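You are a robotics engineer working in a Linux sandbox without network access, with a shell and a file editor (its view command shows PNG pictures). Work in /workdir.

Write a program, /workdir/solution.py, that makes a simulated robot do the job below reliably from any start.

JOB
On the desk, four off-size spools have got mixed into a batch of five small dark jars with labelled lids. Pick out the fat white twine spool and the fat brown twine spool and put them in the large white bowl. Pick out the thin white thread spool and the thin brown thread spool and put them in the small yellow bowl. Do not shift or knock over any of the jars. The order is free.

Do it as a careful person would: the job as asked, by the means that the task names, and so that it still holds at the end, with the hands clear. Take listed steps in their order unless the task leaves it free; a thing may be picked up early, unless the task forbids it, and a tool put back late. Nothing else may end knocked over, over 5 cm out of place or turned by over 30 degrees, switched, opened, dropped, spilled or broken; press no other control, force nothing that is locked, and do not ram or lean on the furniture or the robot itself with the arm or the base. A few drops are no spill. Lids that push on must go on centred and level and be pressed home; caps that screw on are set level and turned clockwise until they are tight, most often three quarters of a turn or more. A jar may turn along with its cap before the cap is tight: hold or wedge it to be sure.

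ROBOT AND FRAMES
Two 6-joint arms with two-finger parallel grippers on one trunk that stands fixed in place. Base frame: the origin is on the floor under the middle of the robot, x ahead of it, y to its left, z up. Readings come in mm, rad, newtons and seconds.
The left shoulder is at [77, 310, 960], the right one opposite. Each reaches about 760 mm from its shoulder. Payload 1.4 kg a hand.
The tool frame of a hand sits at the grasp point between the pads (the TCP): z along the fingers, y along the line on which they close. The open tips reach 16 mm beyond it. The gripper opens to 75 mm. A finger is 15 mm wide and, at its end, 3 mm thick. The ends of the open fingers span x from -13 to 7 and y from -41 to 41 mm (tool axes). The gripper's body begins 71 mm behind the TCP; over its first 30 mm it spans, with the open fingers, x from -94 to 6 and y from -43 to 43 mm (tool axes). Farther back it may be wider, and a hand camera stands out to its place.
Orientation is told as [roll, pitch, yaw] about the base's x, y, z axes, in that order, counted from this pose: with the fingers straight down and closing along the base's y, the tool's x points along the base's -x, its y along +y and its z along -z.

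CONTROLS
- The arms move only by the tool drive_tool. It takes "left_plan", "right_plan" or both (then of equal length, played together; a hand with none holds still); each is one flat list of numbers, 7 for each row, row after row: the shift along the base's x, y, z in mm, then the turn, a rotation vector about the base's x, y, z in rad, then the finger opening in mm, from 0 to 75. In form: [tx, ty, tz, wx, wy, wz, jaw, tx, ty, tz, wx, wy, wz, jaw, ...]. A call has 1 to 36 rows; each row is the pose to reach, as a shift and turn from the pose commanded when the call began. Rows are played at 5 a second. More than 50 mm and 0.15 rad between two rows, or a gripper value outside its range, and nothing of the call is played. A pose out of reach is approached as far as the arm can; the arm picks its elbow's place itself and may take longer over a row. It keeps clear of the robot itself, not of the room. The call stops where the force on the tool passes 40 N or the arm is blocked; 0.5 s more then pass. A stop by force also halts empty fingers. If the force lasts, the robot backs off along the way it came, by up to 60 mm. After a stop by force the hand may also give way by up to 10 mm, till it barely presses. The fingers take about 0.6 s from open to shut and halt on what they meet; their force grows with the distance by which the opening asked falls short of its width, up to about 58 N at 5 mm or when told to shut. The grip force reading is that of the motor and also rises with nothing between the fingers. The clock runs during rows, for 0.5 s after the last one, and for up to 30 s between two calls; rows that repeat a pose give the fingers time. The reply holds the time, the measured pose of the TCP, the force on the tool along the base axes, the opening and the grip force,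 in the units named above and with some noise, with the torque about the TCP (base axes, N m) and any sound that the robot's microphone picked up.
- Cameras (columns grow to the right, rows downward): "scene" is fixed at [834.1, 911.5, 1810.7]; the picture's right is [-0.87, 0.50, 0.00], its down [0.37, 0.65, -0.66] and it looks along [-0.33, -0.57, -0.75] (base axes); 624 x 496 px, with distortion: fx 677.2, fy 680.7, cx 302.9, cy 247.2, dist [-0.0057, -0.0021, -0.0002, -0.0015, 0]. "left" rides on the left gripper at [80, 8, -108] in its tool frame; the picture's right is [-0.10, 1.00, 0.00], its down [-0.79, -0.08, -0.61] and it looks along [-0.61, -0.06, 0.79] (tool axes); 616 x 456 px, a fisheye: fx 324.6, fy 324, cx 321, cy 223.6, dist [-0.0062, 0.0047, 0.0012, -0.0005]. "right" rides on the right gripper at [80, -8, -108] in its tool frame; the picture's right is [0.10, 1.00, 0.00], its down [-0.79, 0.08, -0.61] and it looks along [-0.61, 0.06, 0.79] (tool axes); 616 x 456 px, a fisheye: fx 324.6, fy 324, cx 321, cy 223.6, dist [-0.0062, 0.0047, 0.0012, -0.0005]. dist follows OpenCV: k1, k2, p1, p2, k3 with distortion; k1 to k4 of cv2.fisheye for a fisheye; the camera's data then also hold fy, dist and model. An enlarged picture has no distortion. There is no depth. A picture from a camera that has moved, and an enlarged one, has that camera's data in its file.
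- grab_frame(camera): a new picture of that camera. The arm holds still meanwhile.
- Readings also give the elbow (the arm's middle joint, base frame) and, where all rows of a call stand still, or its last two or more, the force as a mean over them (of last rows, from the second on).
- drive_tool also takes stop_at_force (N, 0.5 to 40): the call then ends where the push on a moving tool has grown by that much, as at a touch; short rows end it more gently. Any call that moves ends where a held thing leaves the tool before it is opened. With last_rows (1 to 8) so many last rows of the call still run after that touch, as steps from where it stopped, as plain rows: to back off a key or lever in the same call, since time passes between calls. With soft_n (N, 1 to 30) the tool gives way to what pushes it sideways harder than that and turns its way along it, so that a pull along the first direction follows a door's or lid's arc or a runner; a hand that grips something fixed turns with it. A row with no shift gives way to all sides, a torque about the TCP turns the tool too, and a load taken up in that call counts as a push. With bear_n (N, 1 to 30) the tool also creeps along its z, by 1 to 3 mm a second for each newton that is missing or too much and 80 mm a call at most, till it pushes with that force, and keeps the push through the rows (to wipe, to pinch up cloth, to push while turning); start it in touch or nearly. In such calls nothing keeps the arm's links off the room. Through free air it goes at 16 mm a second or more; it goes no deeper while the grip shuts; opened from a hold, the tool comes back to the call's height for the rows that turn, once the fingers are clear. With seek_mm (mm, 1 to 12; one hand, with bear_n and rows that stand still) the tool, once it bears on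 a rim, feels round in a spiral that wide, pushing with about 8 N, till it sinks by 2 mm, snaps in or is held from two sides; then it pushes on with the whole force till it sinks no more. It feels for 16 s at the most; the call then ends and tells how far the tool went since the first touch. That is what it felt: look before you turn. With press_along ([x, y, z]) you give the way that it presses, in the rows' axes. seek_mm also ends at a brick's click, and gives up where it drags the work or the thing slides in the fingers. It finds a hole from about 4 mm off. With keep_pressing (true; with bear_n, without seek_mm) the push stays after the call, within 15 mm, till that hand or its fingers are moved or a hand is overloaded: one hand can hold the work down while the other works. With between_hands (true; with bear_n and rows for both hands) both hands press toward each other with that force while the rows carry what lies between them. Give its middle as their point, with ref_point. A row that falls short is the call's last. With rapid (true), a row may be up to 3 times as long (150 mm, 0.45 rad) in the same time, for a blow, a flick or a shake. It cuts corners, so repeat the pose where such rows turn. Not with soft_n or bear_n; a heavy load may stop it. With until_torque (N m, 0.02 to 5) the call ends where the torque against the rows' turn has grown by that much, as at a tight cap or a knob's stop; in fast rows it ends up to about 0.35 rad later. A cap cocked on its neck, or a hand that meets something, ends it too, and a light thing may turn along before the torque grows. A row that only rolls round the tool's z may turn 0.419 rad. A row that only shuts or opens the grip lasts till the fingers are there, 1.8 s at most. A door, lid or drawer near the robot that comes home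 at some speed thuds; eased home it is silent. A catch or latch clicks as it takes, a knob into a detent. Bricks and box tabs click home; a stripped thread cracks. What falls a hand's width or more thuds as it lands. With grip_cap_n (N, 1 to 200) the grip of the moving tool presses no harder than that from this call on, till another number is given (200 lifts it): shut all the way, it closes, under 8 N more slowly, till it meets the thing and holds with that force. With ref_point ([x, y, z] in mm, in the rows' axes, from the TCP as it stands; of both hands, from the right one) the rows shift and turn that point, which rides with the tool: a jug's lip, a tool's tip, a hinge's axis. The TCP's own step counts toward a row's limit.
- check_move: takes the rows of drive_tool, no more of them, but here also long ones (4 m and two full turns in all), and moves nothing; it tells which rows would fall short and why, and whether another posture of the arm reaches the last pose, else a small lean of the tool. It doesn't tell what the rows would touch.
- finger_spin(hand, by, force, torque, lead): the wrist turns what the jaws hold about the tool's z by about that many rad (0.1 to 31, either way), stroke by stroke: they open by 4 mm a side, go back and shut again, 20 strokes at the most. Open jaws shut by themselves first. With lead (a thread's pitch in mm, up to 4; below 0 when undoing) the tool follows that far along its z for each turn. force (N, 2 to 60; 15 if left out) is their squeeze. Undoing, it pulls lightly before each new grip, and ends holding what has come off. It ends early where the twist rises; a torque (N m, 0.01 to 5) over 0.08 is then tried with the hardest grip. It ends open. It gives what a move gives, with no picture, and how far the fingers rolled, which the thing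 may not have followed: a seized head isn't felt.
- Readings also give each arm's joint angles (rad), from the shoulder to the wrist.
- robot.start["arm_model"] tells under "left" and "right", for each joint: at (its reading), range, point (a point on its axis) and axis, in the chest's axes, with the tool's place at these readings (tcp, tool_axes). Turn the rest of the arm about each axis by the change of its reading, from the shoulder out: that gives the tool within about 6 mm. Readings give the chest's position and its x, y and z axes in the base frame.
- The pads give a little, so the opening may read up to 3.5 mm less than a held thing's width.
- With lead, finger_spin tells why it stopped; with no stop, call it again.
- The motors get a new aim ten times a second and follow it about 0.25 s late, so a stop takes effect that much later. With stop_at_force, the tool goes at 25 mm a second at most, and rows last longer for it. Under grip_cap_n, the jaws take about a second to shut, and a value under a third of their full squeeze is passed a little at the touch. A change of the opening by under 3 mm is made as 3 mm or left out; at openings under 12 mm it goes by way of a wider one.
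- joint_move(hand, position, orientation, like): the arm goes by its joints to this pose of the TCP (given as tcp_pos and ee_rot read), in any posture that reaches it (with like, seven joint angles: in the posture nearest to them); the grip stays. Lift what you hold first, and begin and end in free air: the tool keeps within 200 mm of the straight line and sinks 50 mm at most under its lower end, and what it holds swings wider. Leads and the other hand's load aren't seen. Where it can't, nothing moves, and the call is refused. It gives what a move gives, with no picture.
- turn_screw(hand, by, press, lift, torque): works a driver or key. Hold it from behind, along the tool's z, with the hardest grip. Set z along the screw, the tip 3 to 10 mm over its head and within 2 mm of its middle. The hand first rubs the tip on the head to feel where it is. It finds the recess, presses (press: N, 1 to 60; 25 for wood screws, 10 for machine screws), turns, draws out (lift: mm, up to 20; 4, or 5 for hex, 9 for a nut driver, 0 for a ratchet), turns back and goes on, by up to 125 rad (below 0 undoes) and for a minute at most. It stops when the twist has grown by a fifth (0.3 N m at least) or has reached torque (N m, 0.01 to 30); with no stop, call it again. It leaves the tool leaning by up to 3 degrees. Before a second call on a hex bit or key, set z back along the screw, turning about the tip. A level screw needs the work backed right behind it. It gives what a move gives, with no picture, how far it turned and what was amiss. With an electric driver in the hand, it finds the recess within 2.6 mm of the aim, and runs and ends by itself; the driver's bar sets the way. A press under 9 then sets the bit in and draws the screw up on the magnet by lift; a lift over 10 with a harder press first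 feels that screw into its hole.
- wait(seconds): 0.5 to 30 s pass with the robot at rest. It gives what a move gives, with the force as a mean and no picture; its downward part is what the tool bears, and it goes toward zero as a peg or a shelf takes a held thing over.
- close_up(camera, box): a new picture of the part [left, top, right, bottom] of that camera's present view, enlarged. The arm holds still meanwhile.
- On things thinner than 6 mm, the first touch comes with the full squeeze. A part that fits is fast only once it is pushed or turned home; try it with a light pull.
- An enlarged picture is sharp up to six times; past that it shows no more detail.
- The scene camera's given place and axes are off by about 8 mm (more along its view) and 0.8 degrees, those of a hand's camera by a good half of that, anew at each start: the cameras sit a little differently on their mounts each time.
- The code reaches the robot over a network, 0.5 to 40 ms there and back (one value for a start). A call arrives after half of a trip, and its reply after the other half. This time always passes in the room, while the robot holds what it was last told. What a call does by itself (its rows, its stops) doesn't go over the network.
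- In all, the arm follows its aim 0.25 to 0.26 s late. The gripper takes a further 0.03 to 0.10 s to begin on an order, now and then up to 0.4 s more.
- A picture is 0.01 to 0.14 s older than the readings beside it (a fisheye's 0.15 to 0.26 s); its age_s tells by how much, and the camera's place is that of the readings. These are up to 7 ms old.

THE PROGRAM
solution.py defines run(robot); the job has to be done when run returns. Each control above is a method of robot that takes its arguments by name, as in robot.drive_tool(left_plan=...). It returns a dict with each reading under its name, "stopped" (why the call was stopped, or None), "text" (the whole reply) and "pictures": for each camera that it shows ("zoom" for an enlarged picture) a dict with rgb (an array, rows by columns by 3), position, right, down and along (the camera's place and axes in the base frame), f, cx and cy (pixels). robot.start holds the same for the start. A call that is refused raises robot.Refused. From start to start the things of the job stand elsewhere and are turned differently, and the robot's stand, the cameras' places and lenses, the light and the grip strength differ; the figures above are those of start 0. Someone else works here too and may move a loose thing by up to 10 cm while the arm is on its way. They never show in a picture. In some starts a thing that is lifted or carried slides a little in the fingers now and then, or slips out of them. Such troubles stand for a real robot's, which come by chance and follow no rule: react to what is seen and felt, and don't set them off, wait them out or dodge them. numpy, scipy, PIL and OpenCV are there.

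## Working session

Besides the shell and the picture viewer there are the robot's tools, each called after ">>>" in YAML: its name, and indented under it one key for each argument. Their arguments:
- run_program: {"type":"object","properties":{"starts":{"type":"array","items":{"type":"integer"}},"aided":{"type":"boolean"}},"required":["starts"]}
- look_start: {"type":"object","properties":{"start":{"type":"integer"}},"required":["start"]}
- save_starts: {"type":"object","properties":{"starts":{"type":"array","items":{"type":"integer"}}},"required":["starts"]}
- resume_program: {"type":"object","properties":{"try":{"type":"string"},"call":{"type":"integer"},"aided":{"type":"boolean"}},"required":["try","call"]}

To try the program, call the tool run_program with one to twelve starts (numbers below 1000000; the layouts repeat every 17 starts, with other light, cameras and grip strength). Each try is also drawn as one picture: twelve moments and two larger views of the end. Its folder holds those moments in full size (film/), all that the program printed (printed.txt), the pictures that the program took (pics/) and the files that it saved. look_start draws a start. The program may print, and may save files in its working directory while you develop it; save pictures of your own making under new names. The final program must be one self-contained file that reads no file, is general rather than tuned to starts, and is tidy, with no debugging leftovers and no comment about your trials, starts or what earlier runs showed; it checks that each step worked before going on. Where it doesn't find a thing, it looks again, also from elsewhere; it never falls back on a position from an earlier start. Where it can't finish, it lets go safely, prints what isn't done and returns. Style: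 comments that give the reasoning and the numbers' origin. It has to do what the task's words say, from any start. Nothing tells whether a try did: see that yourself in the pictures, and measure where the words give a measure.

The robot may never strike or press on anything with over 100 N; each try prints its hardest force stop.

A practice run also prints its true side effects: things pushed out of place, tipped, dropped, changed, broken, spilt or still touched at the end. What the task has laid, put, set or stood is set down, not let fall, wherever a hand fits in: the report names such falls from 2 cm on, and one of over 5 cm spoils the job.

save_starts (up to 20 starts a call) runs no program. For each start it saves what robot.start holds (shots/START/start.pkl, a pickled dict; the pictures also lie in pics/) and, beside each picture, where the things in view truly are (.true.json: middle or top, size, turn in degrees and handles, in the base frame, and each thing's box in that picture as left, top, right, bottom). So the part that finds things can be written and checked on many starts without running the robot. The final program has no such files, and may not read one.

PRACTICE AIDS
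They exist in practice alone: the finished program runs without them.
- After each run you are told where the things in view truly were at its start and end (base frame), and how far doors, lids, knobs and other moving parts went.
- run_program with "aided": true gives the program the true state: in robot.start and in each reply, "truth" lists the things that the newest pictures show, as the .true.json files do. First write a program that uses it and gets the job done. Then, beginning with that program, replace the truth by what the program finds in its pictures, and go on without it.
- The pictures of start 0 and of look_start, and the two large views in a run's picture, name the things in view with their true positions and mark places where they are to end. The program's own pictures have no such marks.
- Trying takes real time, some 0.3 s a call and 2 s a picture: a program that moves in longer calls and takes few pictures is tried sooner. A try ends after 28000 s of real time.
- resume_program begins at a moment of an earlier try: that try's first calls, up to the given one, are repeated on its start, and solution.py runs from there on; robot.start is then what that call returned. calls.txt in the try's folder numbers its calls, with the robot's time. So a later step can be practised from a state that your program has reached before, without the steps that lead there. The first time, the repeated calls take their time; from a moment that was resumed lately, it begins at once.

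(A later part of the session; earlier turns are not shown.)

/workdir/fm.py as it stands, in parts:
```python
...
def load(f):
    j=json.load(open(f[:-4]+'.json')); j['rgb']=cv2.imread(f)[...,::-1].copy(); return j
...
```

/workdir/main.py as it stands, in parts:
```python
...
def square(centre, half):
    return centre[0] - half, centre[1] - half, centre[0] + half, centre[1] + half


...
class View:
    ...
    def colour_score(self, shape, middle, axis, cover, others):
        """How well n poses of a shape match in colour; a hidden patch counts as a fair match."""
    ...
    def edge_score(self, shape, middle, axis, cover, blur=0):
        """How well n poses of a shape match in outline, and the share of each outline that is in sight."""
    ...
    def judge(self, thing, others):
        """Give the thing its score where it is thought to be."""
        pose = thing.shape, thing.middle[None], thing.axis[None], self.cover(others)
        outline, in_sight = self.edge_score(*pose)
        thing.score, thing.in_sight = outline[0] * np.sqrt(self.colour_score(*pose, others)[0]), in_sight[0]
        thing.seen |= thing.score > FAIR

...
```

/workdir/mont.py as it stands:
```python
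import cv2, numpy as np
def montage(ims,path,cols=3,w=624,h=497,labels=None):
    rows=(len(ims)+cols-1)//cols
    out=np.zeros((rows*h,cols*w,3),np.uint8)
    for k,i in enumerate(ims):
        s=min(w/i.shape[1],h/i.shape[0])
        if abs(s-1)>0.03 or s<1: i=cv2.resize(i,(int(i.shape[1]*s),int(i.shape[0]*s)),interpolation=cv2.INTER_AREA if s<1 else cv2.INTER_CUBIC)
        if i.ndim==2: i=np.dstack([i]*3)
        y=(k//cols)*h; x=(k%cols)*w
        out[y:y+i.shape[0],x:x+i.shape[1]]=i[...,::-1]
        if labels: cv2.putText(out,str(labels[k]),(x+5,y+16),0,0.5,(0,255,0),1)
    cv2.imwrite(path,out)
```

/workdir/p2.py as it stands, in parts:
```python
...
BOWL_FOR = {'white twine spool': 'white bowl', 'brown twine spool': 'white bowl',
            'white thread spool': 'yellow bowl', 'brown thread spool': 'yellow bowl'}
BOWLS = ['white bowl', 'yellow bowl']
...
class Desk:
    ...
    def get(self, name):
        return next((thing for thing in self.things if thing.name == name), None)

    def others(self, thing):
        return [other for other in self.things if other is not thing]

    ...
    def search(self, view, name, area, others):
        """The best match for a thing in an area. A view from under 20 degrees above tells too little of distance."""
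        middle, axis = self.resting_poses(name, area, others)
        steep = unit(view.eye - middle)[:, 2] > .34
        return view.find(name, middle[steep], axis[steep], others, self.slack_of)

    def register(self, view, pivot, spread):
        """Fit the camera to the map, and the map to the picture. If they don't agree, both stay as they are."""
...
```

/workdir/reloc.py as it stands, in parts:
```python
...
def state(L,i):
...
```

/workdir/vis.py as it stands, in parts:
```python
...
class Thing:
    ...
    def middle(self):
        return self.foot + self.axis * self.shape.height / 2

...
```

View /workdir/runs/014_start115/film.png

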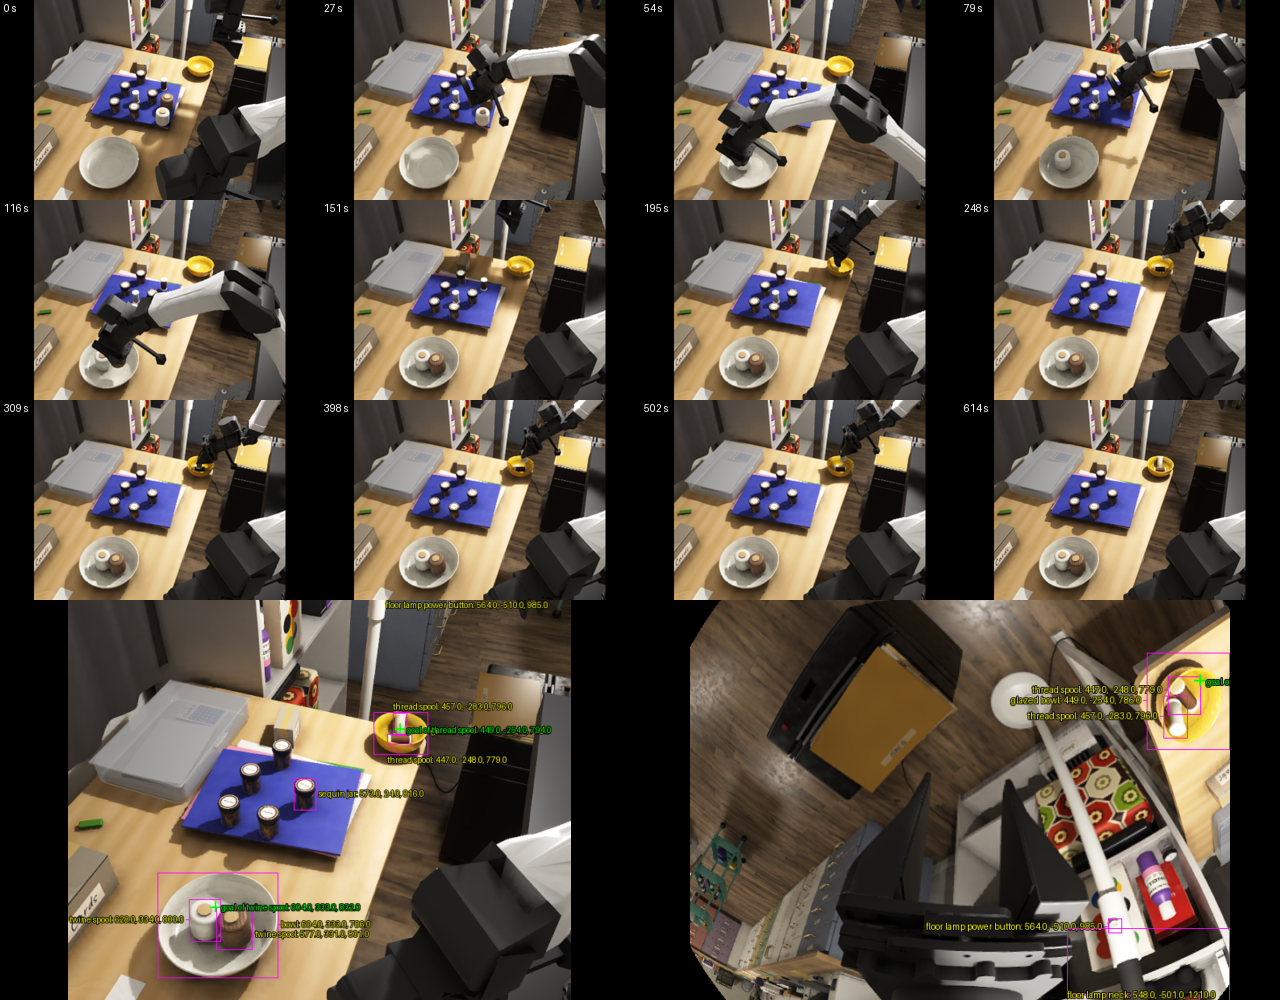

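```bash
cd /workdir && sed -n 108,200p runs/014_start115/verbose.txt | cut -c1-230
```

```text
REST [458.5, -235.9, 792.7] wish [459.2, -236.3, 785.5] tilt 30.0 yaw 9.1 0.7s
  #94 r move by [-1.7, -7.6, -25.3] to [458.0, -236.0, 838.6] err [1.4, 1.7, 6.7] rot [0.1, -1.4, -0.3] lead -3.5 w 26.0 F [0.0, 0.3, 1.7]  
  #95 L30 look ok=True cam [-0.2, -0.7, -0.3] [0.1, -0.3, 0.2] ybo72 wbo31 wth32 j29 j36 j26 j34 j31 wtw21 btw0  1.4s
     load [3.1, 0.0, 6.4] [-0.5   0.   -0.86] 0.27 at [460.1, -234.5, 838.6] tilt 1.5 TRUE [([461.0, -250.0, 839.0], 1)]
  #96 r move by [-1.4, -1.9, -16.1] to [458.0, -236.5, 829.5] err [-1.8, -0.5, -1.6] rot [-0.0, 0.3, -0.2] lead -2.0 w 26.0 F [-1.4, 0.4, 2.5]  
  #97 L31 look ok=True cam [-4.1, -0.4, 1.3] [-0.1, -0.1, -0.4] ybo64 wbo31 wth41 j28 j48 j23 j36 j18 wtw19 btw0  1.1s
     load [3.1, 0.0, 6.4] [-0.5   0.   -0.86] 0.27 at [452.8, -238.4, 822.2] tilt 0.5 TRUE [([458.0, -252.0, 822.0], 1)]
  #98 r move by [5.7, 1.5, -16.0] to [458.0, -236.9, 813.3] err [-2.1, -0.7, -0.6] rot [-0.2, 0.6, -0.4] lead -1.4 w 26.0 F [-2.4, 0.1, 0.2]  
  #99 L32 look ok=True cam [0.1, -0.4, -0.7] [-0.0, 0.1, -0.0] ybo60 wbo31 wth34 j13 j0 j0 j23 j0 wtw15 btw0  1.1s
     load [3.1, 0.0, 6.4] [-0.5   0.   -0.86] 0.27 at [456.3, -238.1, 804.7] tilt 1.0 TRUE [([462.0, -252.0, 805.0], 1)]
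  #100 r move by [2.0, 1.1, -12.0] to [457.9, -237.0, 799.8] err [4.4, -0.3, 4.4] rot [0.3, -0.3, 0.2] lead -5.8 w 26.0 F [0.9, 0.2, 3.1]  
  #101 L33 look ok=True cam [-2.2, 0.6, -2.3] [-0.3, -0.7, -0.2] ybo52 wbo33 wth31 j14 j0 j0 j13 j0 wtw17 btw0  1.1s
     load [3.1, 0.0, 6.4] [-0.5   0.   -0.86] 0.27 at [461.5, -237.5, 796.3] tilt 0.9 TRUE [([468.0, -251.0, 798.0], 0)]
LETGO gap 3.5
  #102 r move by [0.0, 0.0, -5.5] to [460.9, -237.5, 797.8] err [1.3, -0.3, 4.1]  lead -10.0 w 26.0 F [-1.9, 0.5, 6.3]  
  #103 r move   lead -4.8 w 41.9 F [-0.7, 0.0, 2.1]  
  #104 r move by [0.0, 0.0, 76.8] to [461.6, -237.5, 873.5] err [-5.3, -0.9, -11.9]  lead 7.1 w 41.9 F [0.7, 0.9, -2.9]  
  #105 L34 look ok=True cam [5.6, -0.1, 1.0] [0.3, 0.5, 0.6] ybo62 wbo33 wth39 j34 j32 j28 j30 j25 wtw24 btw0 bth1  3.7s
GRASP white thread spool [629.5, 61.2, 817.0] [-0. -0.  1.] ('tilt', 54.0, 'yaw', 32.4, 'bearing', 32.4, 'open', 44.6, 'room', 9.0) 0.4s
  #106 r move by [0.0, 0.0, 53.2] to [461.2, -237.0, 914.9] err [-0.3, 1.1, -1.0]  lead 8.1 w 41.9 F [-0.5, -0.5, -2.7]  
  #107 r move by [168.6, 297.1, -3.9] to [629.5, 61.2, 910.0] err [5.8, -2.5, 13.9] rot [0.9, -1.0, -0.6] lead -5.7 w 45.0 F [-8.7, -5.1, -0.5]  
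  #108 L35 look ok=True cam [0.7, -3.9, -1.3] [-0.5, 0.9, -0.3] ybo0 wbo44 wth52 j22 j54 j66 j65 j67 wtw37 btw32 bth0  3.3s
  #109 r move by [-8.6, 5.3, -27.4] to [627.8, 59.6, 892.7] err [1.5, 1.0, -0.6] rot [-0.3, 0.4, 0.1] lead -5.1 w 45.0 F [3.9, 1.7, 2.4]  
  #110 L36 look ok=True cam [-0.3, -0.2, -1.5] [0.1, -0.4, 0.2] ybo-2 wbo37 wth50 j49 j46 j51 j58 j62 wtw30 btw26 bth0  2.6s
  #111 r move by [-2.0, -1.7, -26.4] to [626.8, 59.1, 865.3] err [-2.7, -0.8, -5.0] rot [-0.4, 0.3, 0.2] lead -0.1 w 45.0 F [4.8, 2.3, -0.4]  
  #112 L37 look ok=True cam [-1.4, -0.0, -1.1] [-0.1, -0.9, -0.1] ybo6 wbo27 wth27 j40 j42 j47 j41 j34 wtw34 btw25 bth0  2.0s
  #113 r move by [3.6, 0.9, -16.9] to [626.3, 59.0, 843.9] err [-2.5, -0.2, 5.9] rot [-0.3, -0.4, 0.2] lead -6.0 w 45.0 F [-7.5, -4.4, 1.1]  
  #114 L38 look ok=True cam [-0.0, 0.8, 2.5] [-0.1, 1.0, -0.1] ybo3 wbo27 wth24 j56 j14 j37 j66 j55 wtw33 btw25 bth0  1.6s
  #115 r move by [2.2, -0.3, -23.2] to [626.1, 59.2, 827.0] err [3.3, 2.1, 6.1] rot [0.7, -0.9, 0.0] lead -12.1 w 45.0 F [0.2, 0.1, 1.8]  
  #116 L39 look ok=True cam [0.0, 0.8, -0.9] [0.1, -0.3, 0.4] ybo8 wbo16 wth21 j53 j0 j48 j41 j51 wtw36 btw15 bth0  1.4s
  #117 r move by [-2.6, -3.7, 0.0] to [626.3, 59.2, 832.9] err [-1.5, 0.9, -5.8] rot [0.1, 0.2, 0.2] lead -6.3 w 45.0 F [-6.4, -4.2, 0.5]  
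  #118 L40 look ok=True cam [-0.4, 0.4, 0.9] [-0.0, 0.3, -0.1] ybo16 wbo21 wth19 j51 j0 j47 j46 j55 wtw36 btw15 bth0  1.4s
  #119 r move   lead -6.7 w 26.0 F [3.2, 1.2, 0.8]  
REST [427.1, -247.5, 797.1] wish [447.0, -240.1, 785.5] tilt 54.0 yaw 8.8 0.8s
  #120 r move by [0.0, 0.0, 58.1] to [625.1, 59.9, 885.9] err [-3.4, -2.0, -20.0]  lead 13.3 w 26.0 F [1.1, 0.6, -1.9]  
  #121 r move by [-21.6, -73.0, 0.0] to [600.1, -15.1, 865.9] err [0.0, -0.3, 2.0] rot [-0.0, 0.2, -0.4] lead 11.3 w 26.0 F [6.0, 4.4, -2.0]  
  #122 r move by [-173.8, -232.2, 0.0] to [426.2, -247.7, 867.9] err [-0.3, 0.2, 8.2] rot [0.1, -0.7, 0.2] lead 3.1 w 26.0 F [0.8, 0.8, -1.0]  
  #123 L41 look ok=True cam [-1.6, 1.8, 1.0] [0.4, -1.1, -0.1] ybo64 wbo9 j37 j55 j40 j47 j46 wtw21 btw4 bth5  3.0s
     load [8.1, 0.0, 7.1] [-0.8   0.01 -0.59] 0.2 at [425.5, -245.7, 869.1] tilt 2.4 TRUE [([433.0, -259.0, 868.0], 2)]
REST [427.2, -246.9, 797.0] wish [447.1, -239.4, 785.5] tilt 54.0 yaw 8.9 0.7s
  #124 r move by [2.0, -1.1, -14.9] to [426.3, -247.0, 865.0] err [-1.1, 1.2, 1.0] rot [0.1, 0.1, -0.0] lead 2.1 w 26.0 F [-3.1, 0.3, -1.9]  
  #125 L42 look ok=True cam [-0.5, 0.5, -1.2] [-0.0, -0.0, -0.2] ybo59 wbo20 j29 j48 j47 j52 j42 wtw26 btw3 bth9  2.6s
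     load [8.1, 0.0, 7.1] [-0.8   0.01 -0.59] 0.21 at [425.6, -245.6, 854.0] tilt 0.6 TRUE [([434.0, -261.0, 854.0], 0)]
  #126 r move by [1.6, -0.7, -28.5] to [426.3, -246.4, 836.3] err [4.8, -0.1, 4.8] rot [0.1, -0.9, -0.2] lead -2.7 w 26.0 F [0.5, 0.7, 2.7]  
  #127 L43 look ok=True cam [-0.0, -0.1, 1.4] [0.1, 0.5, 0.1] ybo62 wbo17 j47 j26 j57 j47 j55 wtw24 btw4 bth0  1.8s
     load [8.1, 0.0, 7.1] [-0.8   0.01 -0.59] 0.21 at [432.1, -246.3, 830.5] tilt 0.9 TRUE [([441.0, -260.0, 831.0], 1)]
  #128 r move by [-4.9, 0.1, 0.0] to [426.2, -246.3, 841.2] err [-0.8, -1.0, -4.5] rot [-0.0, 0.5, 0.1] lead 1.8 w 26.0 F [4.4, 1.1, -2.5]  
  #129 L44 look ok=True cam [-1.3, 0.3, -0.3] [-0.1, 0.0, -0.3] ybo63 wbo16 j43 j26 j59 j50 j54 wtw27 btw2 bth0  1.8s
     load [8.1, 0.0, 7.1] [-0.8   0.01 -0.59] 0.21 at [425.1, -247.6, 825.6] tilt 0.5 TRUE [([435.0, -261.0, 826.0], 0)]
  #130 r move by [1.8, 1.5, -28.5] to [426.1, -246.3, 807.8] err [14.8, 1.8, 18.6] rot [0.0, -4.3, -0.0] lead -16.8 w 25.7 F [-0.4, -1.1, 3.6]  
  #131 L45 look ok=True cam [-0.8, -0.9, -0.8] [0.1, -0.5, -0.4] ybo64 wbo15 j55 j34 j63 j50 j62 wtw28 btw0 bth0  1.6s
     load [8.1, 0.0, 7.1] [-0.8   0.01 -0.59] 0.21 at [441.9, -246.0, 816.2] tilt 5.3 TRUE [([452.0, -253.0, 779.0], 90), ([452.0, -260.0, 818.0], 0)]
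  #132 r move by [0.0, 0.0, 77.0] to [440.1, -246.2, 903.8] err [-17.6, -0.8, -22.9]  lead 6.1 w 25.7 F [0.2, 0.1, -3.1]  
  #133 r move by [3.5, 0.7, 0.0] to [426.0, -246.2, 880.9] err [0.2, 0.6, 3.5] rot [0.1, -0.4, -0.2] lead 2.6 w 25.7 F [-2.5, 0.2, -0.1]  
  #134 L46 look ok=True cam [1.0, -0.8, 1.4] [0.0, 0.1, 0.5] ybo74 wbo3 j32 j57 j38 j55 j46 wtw20 btw7 bth5  3.7s
     load [8.1, 0.0, 7.1] [-0.8   0.01 -0.59] 0.21 at [428.0, -245.2, 874.7] tilt 0.9 TRUE [([436.0, -258.0, 874.0], 4)]
  #135 r move by [-1.0, -1.4, -20.0] to [426.1, -246.7, 865.5] err [2.9, 0.3, 5.6] rot [0.1, -0.3, 0.4] lead -3.1 w 25.7 F [-0.5, -0.2, 1.1]  
  #136 L47 look ok=True cam [0.0, 1.1, -0.2] [-0.0, 0.0, 0.1] ybo67 wbo12 j40 j54 j44 j44 j37 wtw24 btw4 bth15  3.1s
     load [9.6, 0.0, 5.6] [-0.8   0.01 -0.59] 0.16 at [427.8, -245.2, 859.7] tilt 0.9 TRUE [([438.0, -258.0, 860.0], 5)]
  #137 r move by [-1.0, -1.3, -31.4] to [427.9, -246.3, 839.4] err [-0.3, -1.1, -1.0] rot [-0.1, -0.1, 0.2] lead -2.1 w 25.7 F [-1.5, 1.3, 1.8]  
  #138 L48 look ok=True cam [-0.4, 0.4, 0.0] [0.1, 0.3, -0.1] ybo60 wbo15 j45 j28 j57 j47 j50 wtw25 btw3 bth0  1.9s
     load [9.6, 0.0, 5.6] [-0.8   0.01 -0.59] 0.16 at [426.2, -247.5, 826.6] tilt 0.5 TRUE [([437.0, -261.0, 828.0], 5)]
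  #139 r move by [0.4, 1.0, -29.8] to [427.8, -246.4, 807.9] err [13.5, 0.2, 18.7] rot [0.3, -4.3, -0.1] lead -20.8 w 25.7 F [0.3, 0.5, 4.7]  
  #140 L49 look ok=True cam [-1.3, 0.3, -0.6] [-0.0, -0.3, -0.4] ybo61 wbo16 j54 j34 j65 j50 j60 wtw24 btw0 bth0  1.7s
     load [9.6, 0.0, 5.6] [-0.8   0.01 -0.59] 0.16 at [439.8, -247.1, 815.6] tilt 5.2 TRUE [([452.0, -253.0, 779.0], 90), ([452.0, -260.0, 818.0], 0)]
SETBACK the right hand has met something on its way down
REST [426.5, -244.0, 796.4] wish [446.4, -239.0, 785.5] tilt 54.0 yaw 9.0 0.8s
  #141 r move by [0.0, 0.0, 76.0] to [440.1, -246.9, 902.7] err [-15.7, -1.0, -25.2]  lead 4.5 w 25.7 F [3.3, 0.0, -1.6]  
  #142 r move by [15.7, 1.0, 0.0] to [440.1, -246.9, 877.5] err [-0.2, 0.0, 3.7] rot [-0.0, -0.7, 0.0] lead 0.8 w 25.7 F [-5.2, -0.1, 0.6]  
  #143 r move by [-12.2, 3.1, 0.0] to [427.7, -243.8, 881.2] err [4.1, 0.5, -0.4] rot [-0.0, 0.0, -0.1] lead 1.2 w 25.7 F [2.3, -0.2, -1.2]  
  #144 L50 look ok=True cam [2.0, -1.0, -0.1] [-0.1, -0.2, 0.2] ybo67 wbo13 j29 j55 j39 j53 j50 wtw26 btw7 bth5  3.8s
     load [9.6, 0.0, 5.6] [-0.8   0.01 -0.59] 0.16 at [432.5, -244.0, 870.0] tilt 0.9 TRUE [([443.0, -258.0, 870.0], 4)]
REST [424.4, -238.6, 797.7] wish [446.8, -238.6, 785.5] tilt 54.0 yaw 9.0 0.8s
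  #145 r move by [-8.1, 5.4, -15.3] to [425.5, -238.4, 865.8] err [-2.1, -0.2, 3.6] rot [-0.0, -0.1, 0.3] lead -2.4 w 25.7 F [0.0, -0.6, 1.0]  
  #146 L51 look ok=True cam [0.1, 0.4, -0.1] [0.1, 0.1, 0.1] ybo59 wbo4 j33 j47 j45 j40 j44 wtw25 btw6 bth-5  3.0s
     load [9.6, 0.0, 4.1] [-0.8   0.01 -0.59] 0.19 at [421.1, -238.5, 858.9] tilt 0.6 TRUE [([432.0, -253.0, 859.0], 4)]
  #147 r move by [3.1, 0.1, -30.6] to [426.6, -238.0, 838.4] err [-0.2, -0.1, 0.7] rot [-0.1, 0.1, 0.0] lead -3.2 w 25.7 F [0.4, -0.7, 1.7]  
  #148 L52 look ok=True cam [-0.1, 0.3, 0.6] [0.0, 0.3, -0.1] ybo58 wbo19 j44 j30 j55 j49 j52 wtw26 btw6 bth0  2.1s
     load [9.6, 0.0, 4.1] [-0.8   0.01 -0.59] 0.19 at [424.0, -238.4, 828.9] tilt 0.5 TRUE [([436.0, -252.0, 829.0], 4)]
  #149 r move by [-0.0, 0.0, -31.4] to [426.4, -238.0, 807.7] err [16.2, 0.7, 18.8] rot [0.6, -4.8, -0.3] lead -22.0 w 25.7 F [-1.8, -0.1, 6.0]  
  #150 L53 look ok=True cam [-0.8, -0.3, -0.8] [0.0, -0.3, 0.2] ybo62 wbo13 j56 j34 j66 j49 j60 wtw29 btw0 bth0  1.7s
     load [9.6, 0.0, 4.1] [-0.8   0.01 -0.59] 0.19 at [440.2, -237.4, 816.1] tilt 5.7 TRUE [([453.0, -250.0, 818.0], 0)]
SETBACK the right hand has met something on its way down
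REST [423.9, -238.3, 797.4] wish [446.3, -238.3, 785.5] tilt 54.0 yaw -5.9 0.8s
  #151 r move by [0.0, 0.0, 76.0] to [441.6, -237.1, 902.5] err [-17.3, -1.7, -28.1]  lead 6.2 w 25.4 F [1.6, 0.7, -1.6]  
  #152 r move by [17.3, 1.7, 0.0] to [441.6, -237.1, 874.4] err [2.3, 1.6, 6.3] rot [0.2, -1.0, 0.1] lead -0.1 w 25.4 F [-6.3, -0.3, -0.6]  
  #153 r move by [-17.6, -3.1, 0.0] to [426.3, -238.6, 880.7] err [2.8, 0.5, -1.6] rot [-0.2, -0.1, 0.2] lead 1.5 w 25.4 F [3.6, -0.5, -2.2]  
  #154 L54 look ok=True cam [-0.4, 2.1, 1.2] [0.3, 0.3, -0.2] ybo70 wbo0 j44 j51 j39 j40 j52 wtw0 btw0 bth0  3.7s
     load [9.6, 0.0, 4.1] [-0.8   0.01 -0.59] 0.19 at [426.4, -236.2, 869.3] tilt 0.4 TRUE [([438.0, -252.0, 869.0], 5)]
REST [424.1, -238.2, 797.5] wish [446.5, -238.2, 785.5] tilt 54.0 yaw -5.9 0.9s
  #155 r move by [-2.3, -1.9, -15.0] to [426.4, -238.4, 864.5] err [-3.6, 0.6, 3.7] rot [0.1, 0.2, -0.0] lead -2.2 w 25.4 F [0.5, 0.2, 2.3]  
  #156 L55 look ok=True cam [0.1, -0.8, -0.5] [-0.1, -0.1, 0.1] ybo68 wbo0 j36 j44 j39 j40 j43 wtw0 btw0 bth-1  3.1s
     load [9.6, 0.0, 4.1] [-0.8   0.01 -0.59] 0.19 at [420.6, -238.1, 857.8] tilt 0.5 TRUE [([432.0, -253.0, 858.0], 5)]
```

```bash
cd /workdir && cat show.py pair.py reloc.py | head -80; python show.py 014_start115 33 34 41 43 46 47
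```

```text
import sys,pickle,glob
from main import *
from mont import montage
def overlay(l,k=1.5,crop=None,truth=False):
    v=View(l['pic']); v.eye,v.axes=l['pose']
    im=cv2.resize(l['pic']['rgb'],None,fx=k,fy=k,interpolation=cv2.INTER_CUBIC); im=(255*(im/255.)**.75).astype(np.uint8)
    T=[(Thing(n,m,a),(0,255,0) if s>SURE else (255,160,0) if s>FAIR else (255,0,0)) for n,m,a,s in l['after']]
    if l.get('load'):
        n,m,a,s=l['load']; T.append((Thing(n,l['position']+l['axes']@m,l['axes']@a),(255,0,255)))
    for t,c in T:
        e=t.edges(v.eye)
        for u in v.project(e.place[e.shown]):
            if abs(u).max()<2000: cv2.circle(im,tuple(int(x) for x in (u+.5)*k),1,c,-1)
    b=cv2.resize(l['blind'],im.shape[1::-1],interpolation=cv2.INTER_NEAREST)
    cv2.drawContours(im,cv2.findContours(b,cv2.RETR_LIST,cv2.CHAIN_APPROX_NONE)[0],-1,(0,200,255),1)
    if crop: im=im[int(crop[1]*k):int(crop[3]*k),int(crop[0]*k):int(crop[2]*k)]
    return im
if __name__=='__main__':
    run=glob.glob(f'runs/{sys.argv[1]}*')[0]; L=pickle.load(open(run+'/looks.pkl','rb'))
    ids=[int(x) for x in sys.argv[2].split(',')]
    crop=eval(sys.argv[3]) if len(sys.argv)>3 else None
    cols=min(len(ids),3 if len(ids)>4 else 2); w=1500//cols
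    H,W=L[ids[0]]['blind'].shape; cw,ch=(crop[2]-crop[0],crop[3]-crop[1]) if crop else (W,H)
    ims=[overlay(L[i],w/cw,crop) for i in ids]
    montage(ims,'tmp/m.png',cols,w,int(w*ch/cw)+1,[f'L{i}' for i in ids])
# pair.py run:id ... : raw and overlay crops round the fingers
import sys
from show import *
ims=[];lab=[]; crop=eval(sys.argv[1]); W=370
for a in sys.argv[2:]:
    run,i=a.split(':'); l=pickle.load(open(f'runs/{run}/looks.pkl','rb'))[int(i)]
    k=W/(crop[2]-crop[0])
    ims.append(overlay(l,k,crop))
    im=cv2.resize(l['pic']['rgb'],None,fx=k,fy=k,interpolation=cv2.INTER_CUBIC); im=(255*(im/255.)**.75).astype(np.uint8)
    ims.append(im[int(crop[1]*k):int(crop[3]*k),int(crop[0]*k):int(crop[2]*k)]); lab+=[a,'']
montage(ims,'tmp/m.png',4,W,int((crop[3]-crop[1])*k),lab)
# replay the looks in which something was moved by >5 mm, with the present code
from show import *
import time
TN={'white bowl':'bowl','yellow bowl':'glazed bowl'}
def state(L,i):
    l=L[i]; v=View(l['pic']); v.eye,v.axes=l['pose0']; v.blind=l['blind']
    d=Desk(); d.folder=l['folder']; d.upset=set(l['upset']); d.held=l['held']; d.things=[Thing(n,m,a) for n,m,a,s in l['before']]
    prev=L[i-1] if i else None
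    for t in d.things:
        t.slack=d.slack_of(t); t.seen=False
        for (n,m,a,s),sl in zip(prev['after'],prev['slack']) if prev else []:
            if n==t.name and np.allclose(m,t.middle): t.slack=sl; t.seen=True
    return d,v,l
def true_off(l,things,name,middle):
    T=l['truth'] or []
    kind=lambda n: TN.get(n, n.split(' ',1)[-1])
    offs=[]
    for t in things:
        c=[np.array(x['centre']) for x in T if x['name'].endswith(kind(t.name)) and (t.name!='white bowl' or x['name']=='bowl')]
        if c and t.name!=name and t.score>.3:
            o=min((t.middle-x for x in c),key=np.linalg.norm)
            if np.linalg.norm(o)<60: offs.append((np.linalg.norm(t.middle-middle),o))
    c=[np.array(x['centre']) for x in T if x['name'].endswith(kind(name))]
    if not offs or not c: return None
    off=min(offs,key=lambda o:o[0])[1]*(1,1,0)
    return round(float(min(np.linalg.norm(middle-off-x) for x in c)))
if __name__=='__main__':
  for f in sorted(glob.glob(f'runs/{sys.argv[1]}/looks.pkl')):
    L=pickle.load(open(f,'rb'))
    for i,l in enumerate(L):
        ch=[k for k,(a,b) in enumerate(zip(l['before'],l['after'])) if np.linalg.norm(a[1]-b[1])>7]
        if not ch: continue
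        d,v,l=state(L,i); old=copy.deepcopy(d.things); ok=d.update(v,l['pivot'],l['spreads'])
        for k in ch:
            t=d.things[k]; v.judge(old[k],d.others(t))
            print(f.split('/')[1][4:],f'L{i}',l.get('side','scene')[0],'held' if l['held'] else '',t.name.replace(' spool',''),'was',round(np.linalg.norm(l['after'][k][1]-l['before'][k][1])),'now',round(np.linalg.norm(t.middle-old[k].middle)),
              f'old {old[k].score:.2f}/{old[k].in_sight:.2f} new {t.score:.2f}/{t.in_sight:.2f}','err',true_off(l,d.things,t.name,old[k].middle),'->',true_off(l,d.things,t.name,t.middle))Traceback (most recent call last):
  File "/workdir/show.py", line 23, in <module>
    H,W=L[ids[0]]['blind'].shape; cw,ch=(crop[2]-crop[0],crop[3]-crop[1]) if crop else (W,H)
                                         ~~~~^^^
TypeError: 'int' object is not subscriptable
```

```bash
cd /workdir && python pair.py "(190,130,450,350)" 014_start115:33 014_start115:34 014_start115:41 014_start115:43 014_start115:46 014_start115:47
```

```text
(no output)
```

View /workdir/tmp/m.png

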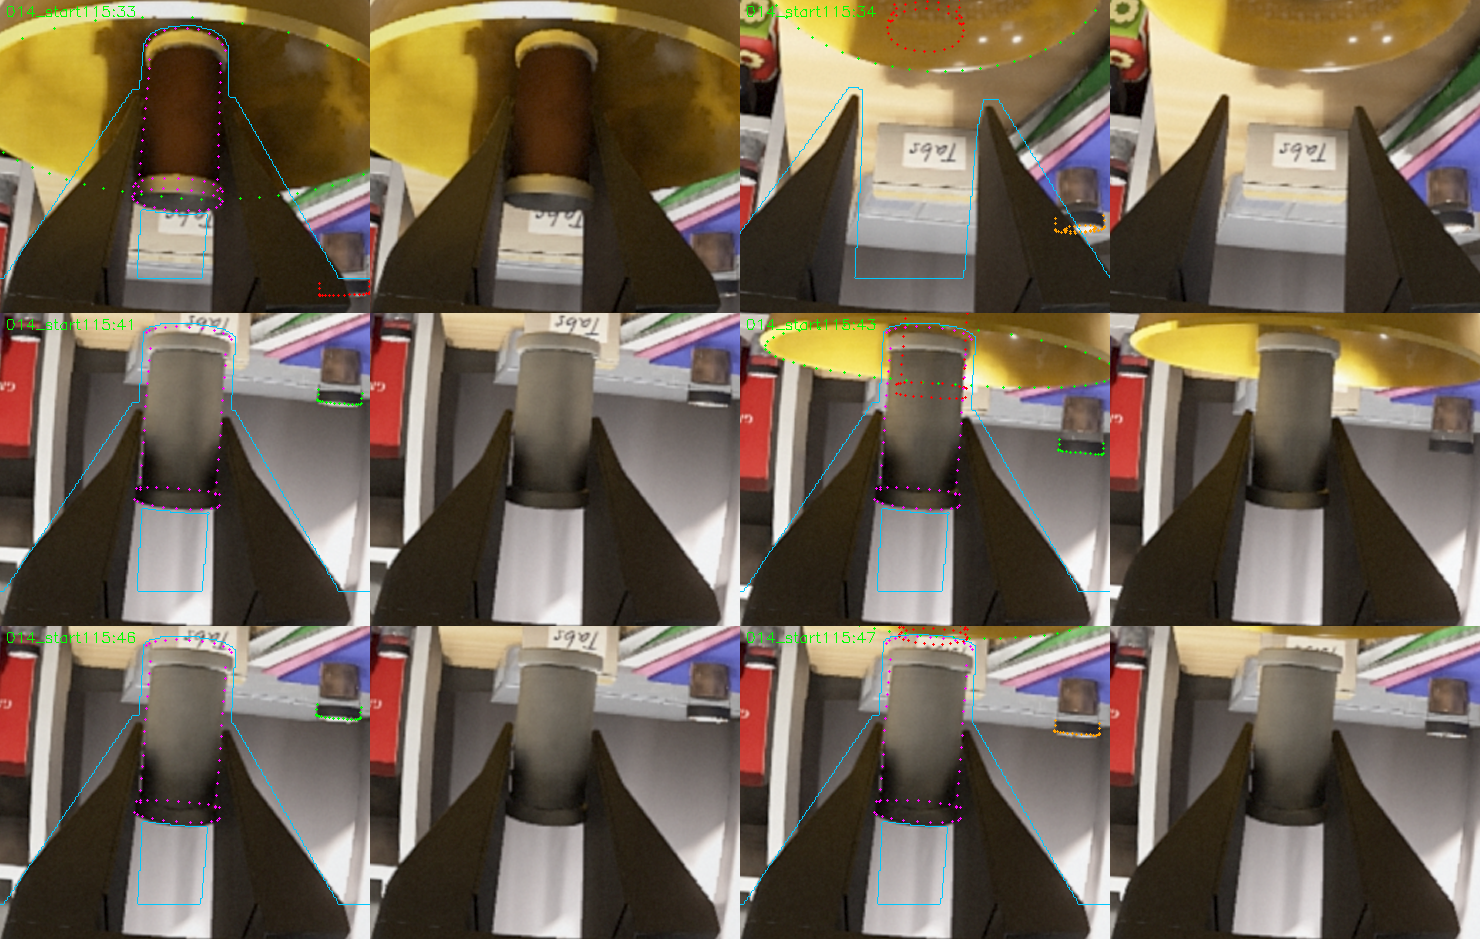

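```bash
cd /workdir && python pair.py "(190,0,450,200)" 014_start115:34 014_start115:41 014_start115:42 014_start115:46 014_start115:47 014_start115:50
```

```text
(no output)
```

View /workdir/tmp/m.png

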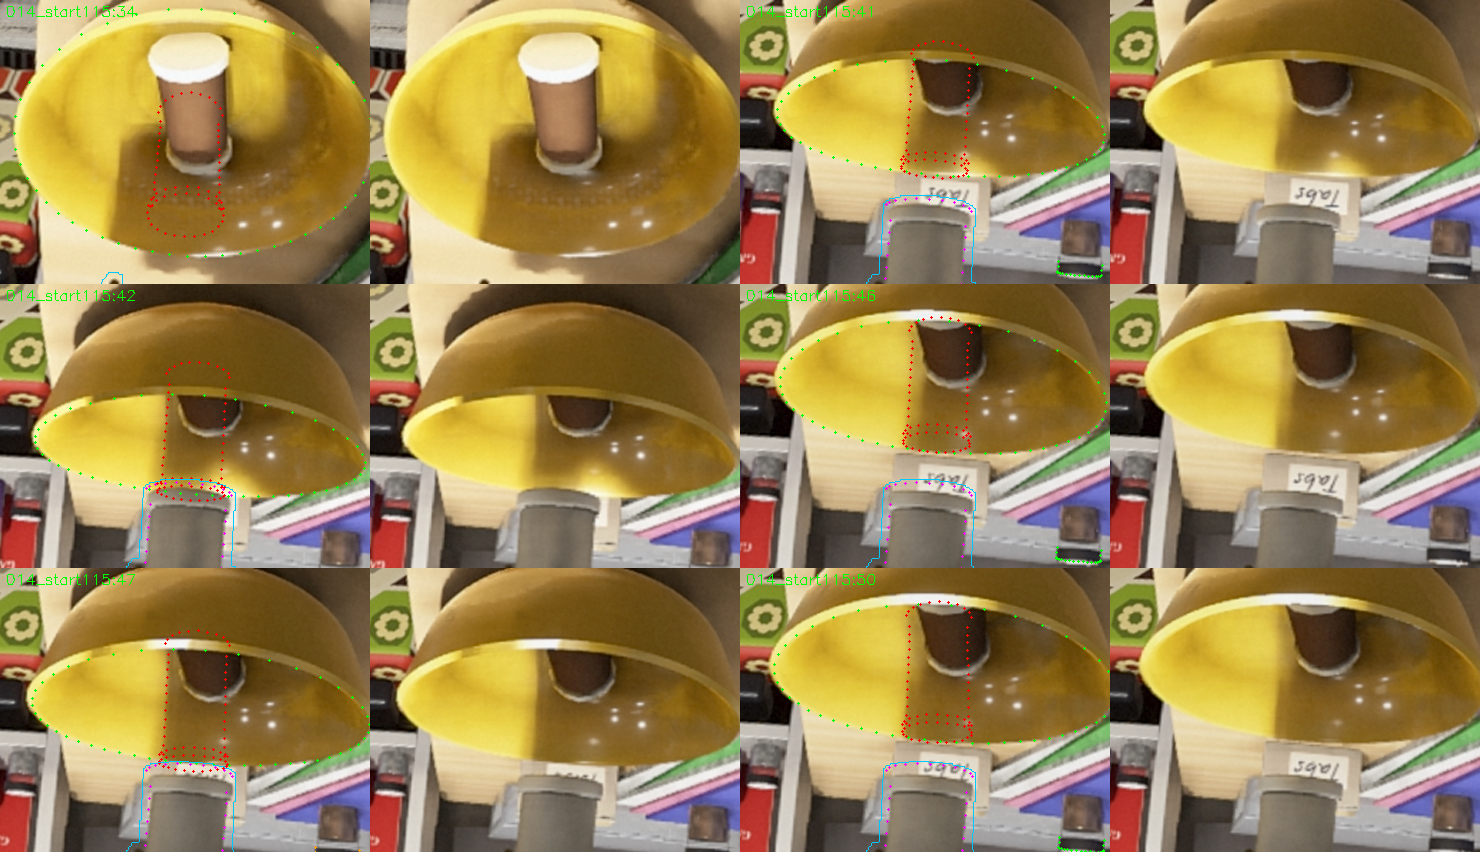

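```bash
cd /workdir && cat > t18.py <<'E'
from reloc import *
import sys
L=pickle.load(open('runs/014_start115/looks.pkl','rb'))
for i in (34,41,46,50):
    d,v,l=state(L,i)
    print(d.register(v,l['pivot'],l['spreads'][0]))
    t=d.get('brown thread spool'); v.judge(t,d.others(t)); print(i,'old',t.middle.round(),t.score,t.in_sight, d.upset)
    m=d.search(v,t.name,square(t.middle,115),d.others(t))
    if m:
        cover=v.cover(d.others(t))
        print('match',m.middle.round(),m.axis.round(2),m.score,m.in_sight, v.edge_score(m.shape,m.middle[None],m.axis[None],cover), v.colour_score(m.shape,m.middle[None],m.axis[None],cover,d.others(t)))
    if i==34:
        for u,w in ((322,70),(322,90),(322,105),(322,30),(322,36)):
            lab=v.lab[w,u]; print(lab.round(), (100*lab[1:]/(lab[0]+16)).round())
E
python t18.py
```

```text
True
34 old [ 462. -238.  794.] 0.013238911354354777 1.0 {'brown twine spool', 'white twine spool', 'brown thread spool'}
match [ 445. -240.  781.] [ 0.94  0.33 -0.06] 0.3734721695389079 1.0 (array([0.54049927]), array([1.])) [0.47744821]
[51. 16. 31.] [25. 47.]
[50. 17. 31.] [26. 46.]
[37. 15. 24.] [28. 46.]
[89. -3. 31.] [-3. 30.]
[92. -3. 23.] [-3. 22.]
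True
41 old [ 462. -238.  794.] 0.048345721547885495 0.8428571428571429 {'brown twine spool', 'white twine spool', 'brown thread spool'}
match [ 439. -241.  782.] [ 0.95  0.3  -0.02] 0.36444261707694187 0.4918032786885246 (array([0.38768062]), array([0.49180328])) [0.88371074]
True
46 old [ 462. -238.  795.] 0.05384391556310817 0.9 {'brown twine spool', 'white twine spool', 'brown thread spool'}
match [ 473. -231.  799.] [0.32 0.06 0.95] 0.30051651508212873 1.0 (array([0.32877131]), array([1.])) [0.83550465]
True
50 old [ 462. -238.  795.] 0.05382665440908627 0.9 {'brown twine spool', 'white twine spool', 'brown thread spool'}
match [ 515. -140.  773.] [ 1.    0.01 -0.01] 0.26374142065357076 0.4406779661016949 (array([0.30889763]), array([0.44067797])) [0.729]
```

```bash
cd /workdir && cat > t19.py <<'E'
import glob,pickle,numpy as np
for f in sorted(glob.glob('runs/01[0-4]*/looks.pkl')):
    L=pickle.load(open(f,'rb')); out=[]
    for a,b in zip(L,L[1:]):
        if a['held'] and not b['held']:
            s=[x for x in b['after'] if x[0]==a['held']]; p=[x for x in b['before'] if x[0]==a['held']]
            T=[t for t in b['truth'] or [] if 'spool' in t['name'] and s and np.linalg.norm(t['centre']-s[0][1])<35]
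            T=sorted(T,key=lambda t:np.linalg.norm(t['centre']-s[0][1]))
            out.append(f"{a['held'][0]}{a['held'][6:8]} {s[0][3]:.2f} t{T[0]['tilt'] if T else '?'}" if s else '-')
    print(f.split('/')[1],out)
E
python t19.py
```

```text
010_start1 ['wtw 0.74 t0', 'btw 0.48 t6', 'wth 0.65 t0', 'bth 0.39 t11']
010_start10 ['wtw 0.60 t0', 'btw 0.45 t8', 'bth 0.63 t0', 'wth 0.50 t0']
010_start11 ['wtw 0.72 t0', 'btw 0.55 t5', 'bth 0.62 t0', 'wth 0.53 t0']
010_start2 ['wtw 0.71 t0', 'btw 0.43 t7', 'wth 0.69 t0', 'bth 0.49 t0']
010_start4 ['wtw 0.70 t0', 'btw 0.69 t23', 'bth 0.60 t0', 'wth 0.51 t13']
010_start5 ['wtw 0.70 t5', 'btw 0.44 t8', 'bth 0.65 t?', 'wth 0.62 t?']
010_start6 ['wtw 0.68 t0', 'btw 0.55 t6', 'bth 0.58 t0', 'wth 0.45 t8']
010_start7 ['wtw 0.50 t5', 'btw 0.59 t3', 'bth 0.61 t0', 'wth 0.52 t16']
010_start8 ['wtw 0.50 t7', 'btw 0.66 t5', 'bth 0.62 t0', 'wth 0.49 t0']
010_start9 ['wtw 0.68 t0', 'btw 0.54 t6', 'bth 0.56 t0', 'wth 0.51 t0']
011_start101 ['wtw 0.67 t0', 'btw 0.30 t7', 'bth 0.62 t0', 'wth 0.56 t0']
011_start102 ['wtw 0.67 t0', 'btw 0.47 t6', 'bth 0.60 t0', 'wth 0.55 t0']
011_start103 ['wtw 0.72 t5', 'btw 0.54 t7', 'wth 0.67 t0', 'bth 0.38 t10']
011_start104 ['wtw 0.68 t0', 'btw 0.53 t8', 'wth 0.68 t0', 'bth 0.44 t0']
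011_start105 ['wtw 0.74 t0', 'btw 0.57 t6', 'bth 0.64 t0', 'wth 0.53 t0']
011_start14 ['wtw 0.70 t0', 'btw 0.58 t6', 'bth 0.54 t0', 'wth 0.56 t0']
011_start15 ['wtw 0.74 t0', 'btw 0.49 t7', 'bth 0.61 t0', 'wth 0.47 t0']
011_start16 ['wtw 0.70 t0', 'btw 0.55 t5', 'bth 0.59 t0', 'wth 0.56 t0']
014_start114 ['wtw 0.56 t5', 'btw 0.53 t6', 'bth 0.63 t0', 'wth 0.52 t0']
014_start115 ['wtw 0.70 t5', 'btw 0.51 t5', 'bth 0.01 t90', 'wth 0.42 t32']
014_start117 ['wtw 0.68 t0', 'btw 0.55 t8', 'bth 0.60 t0', 'wth 0.25 t14']
```

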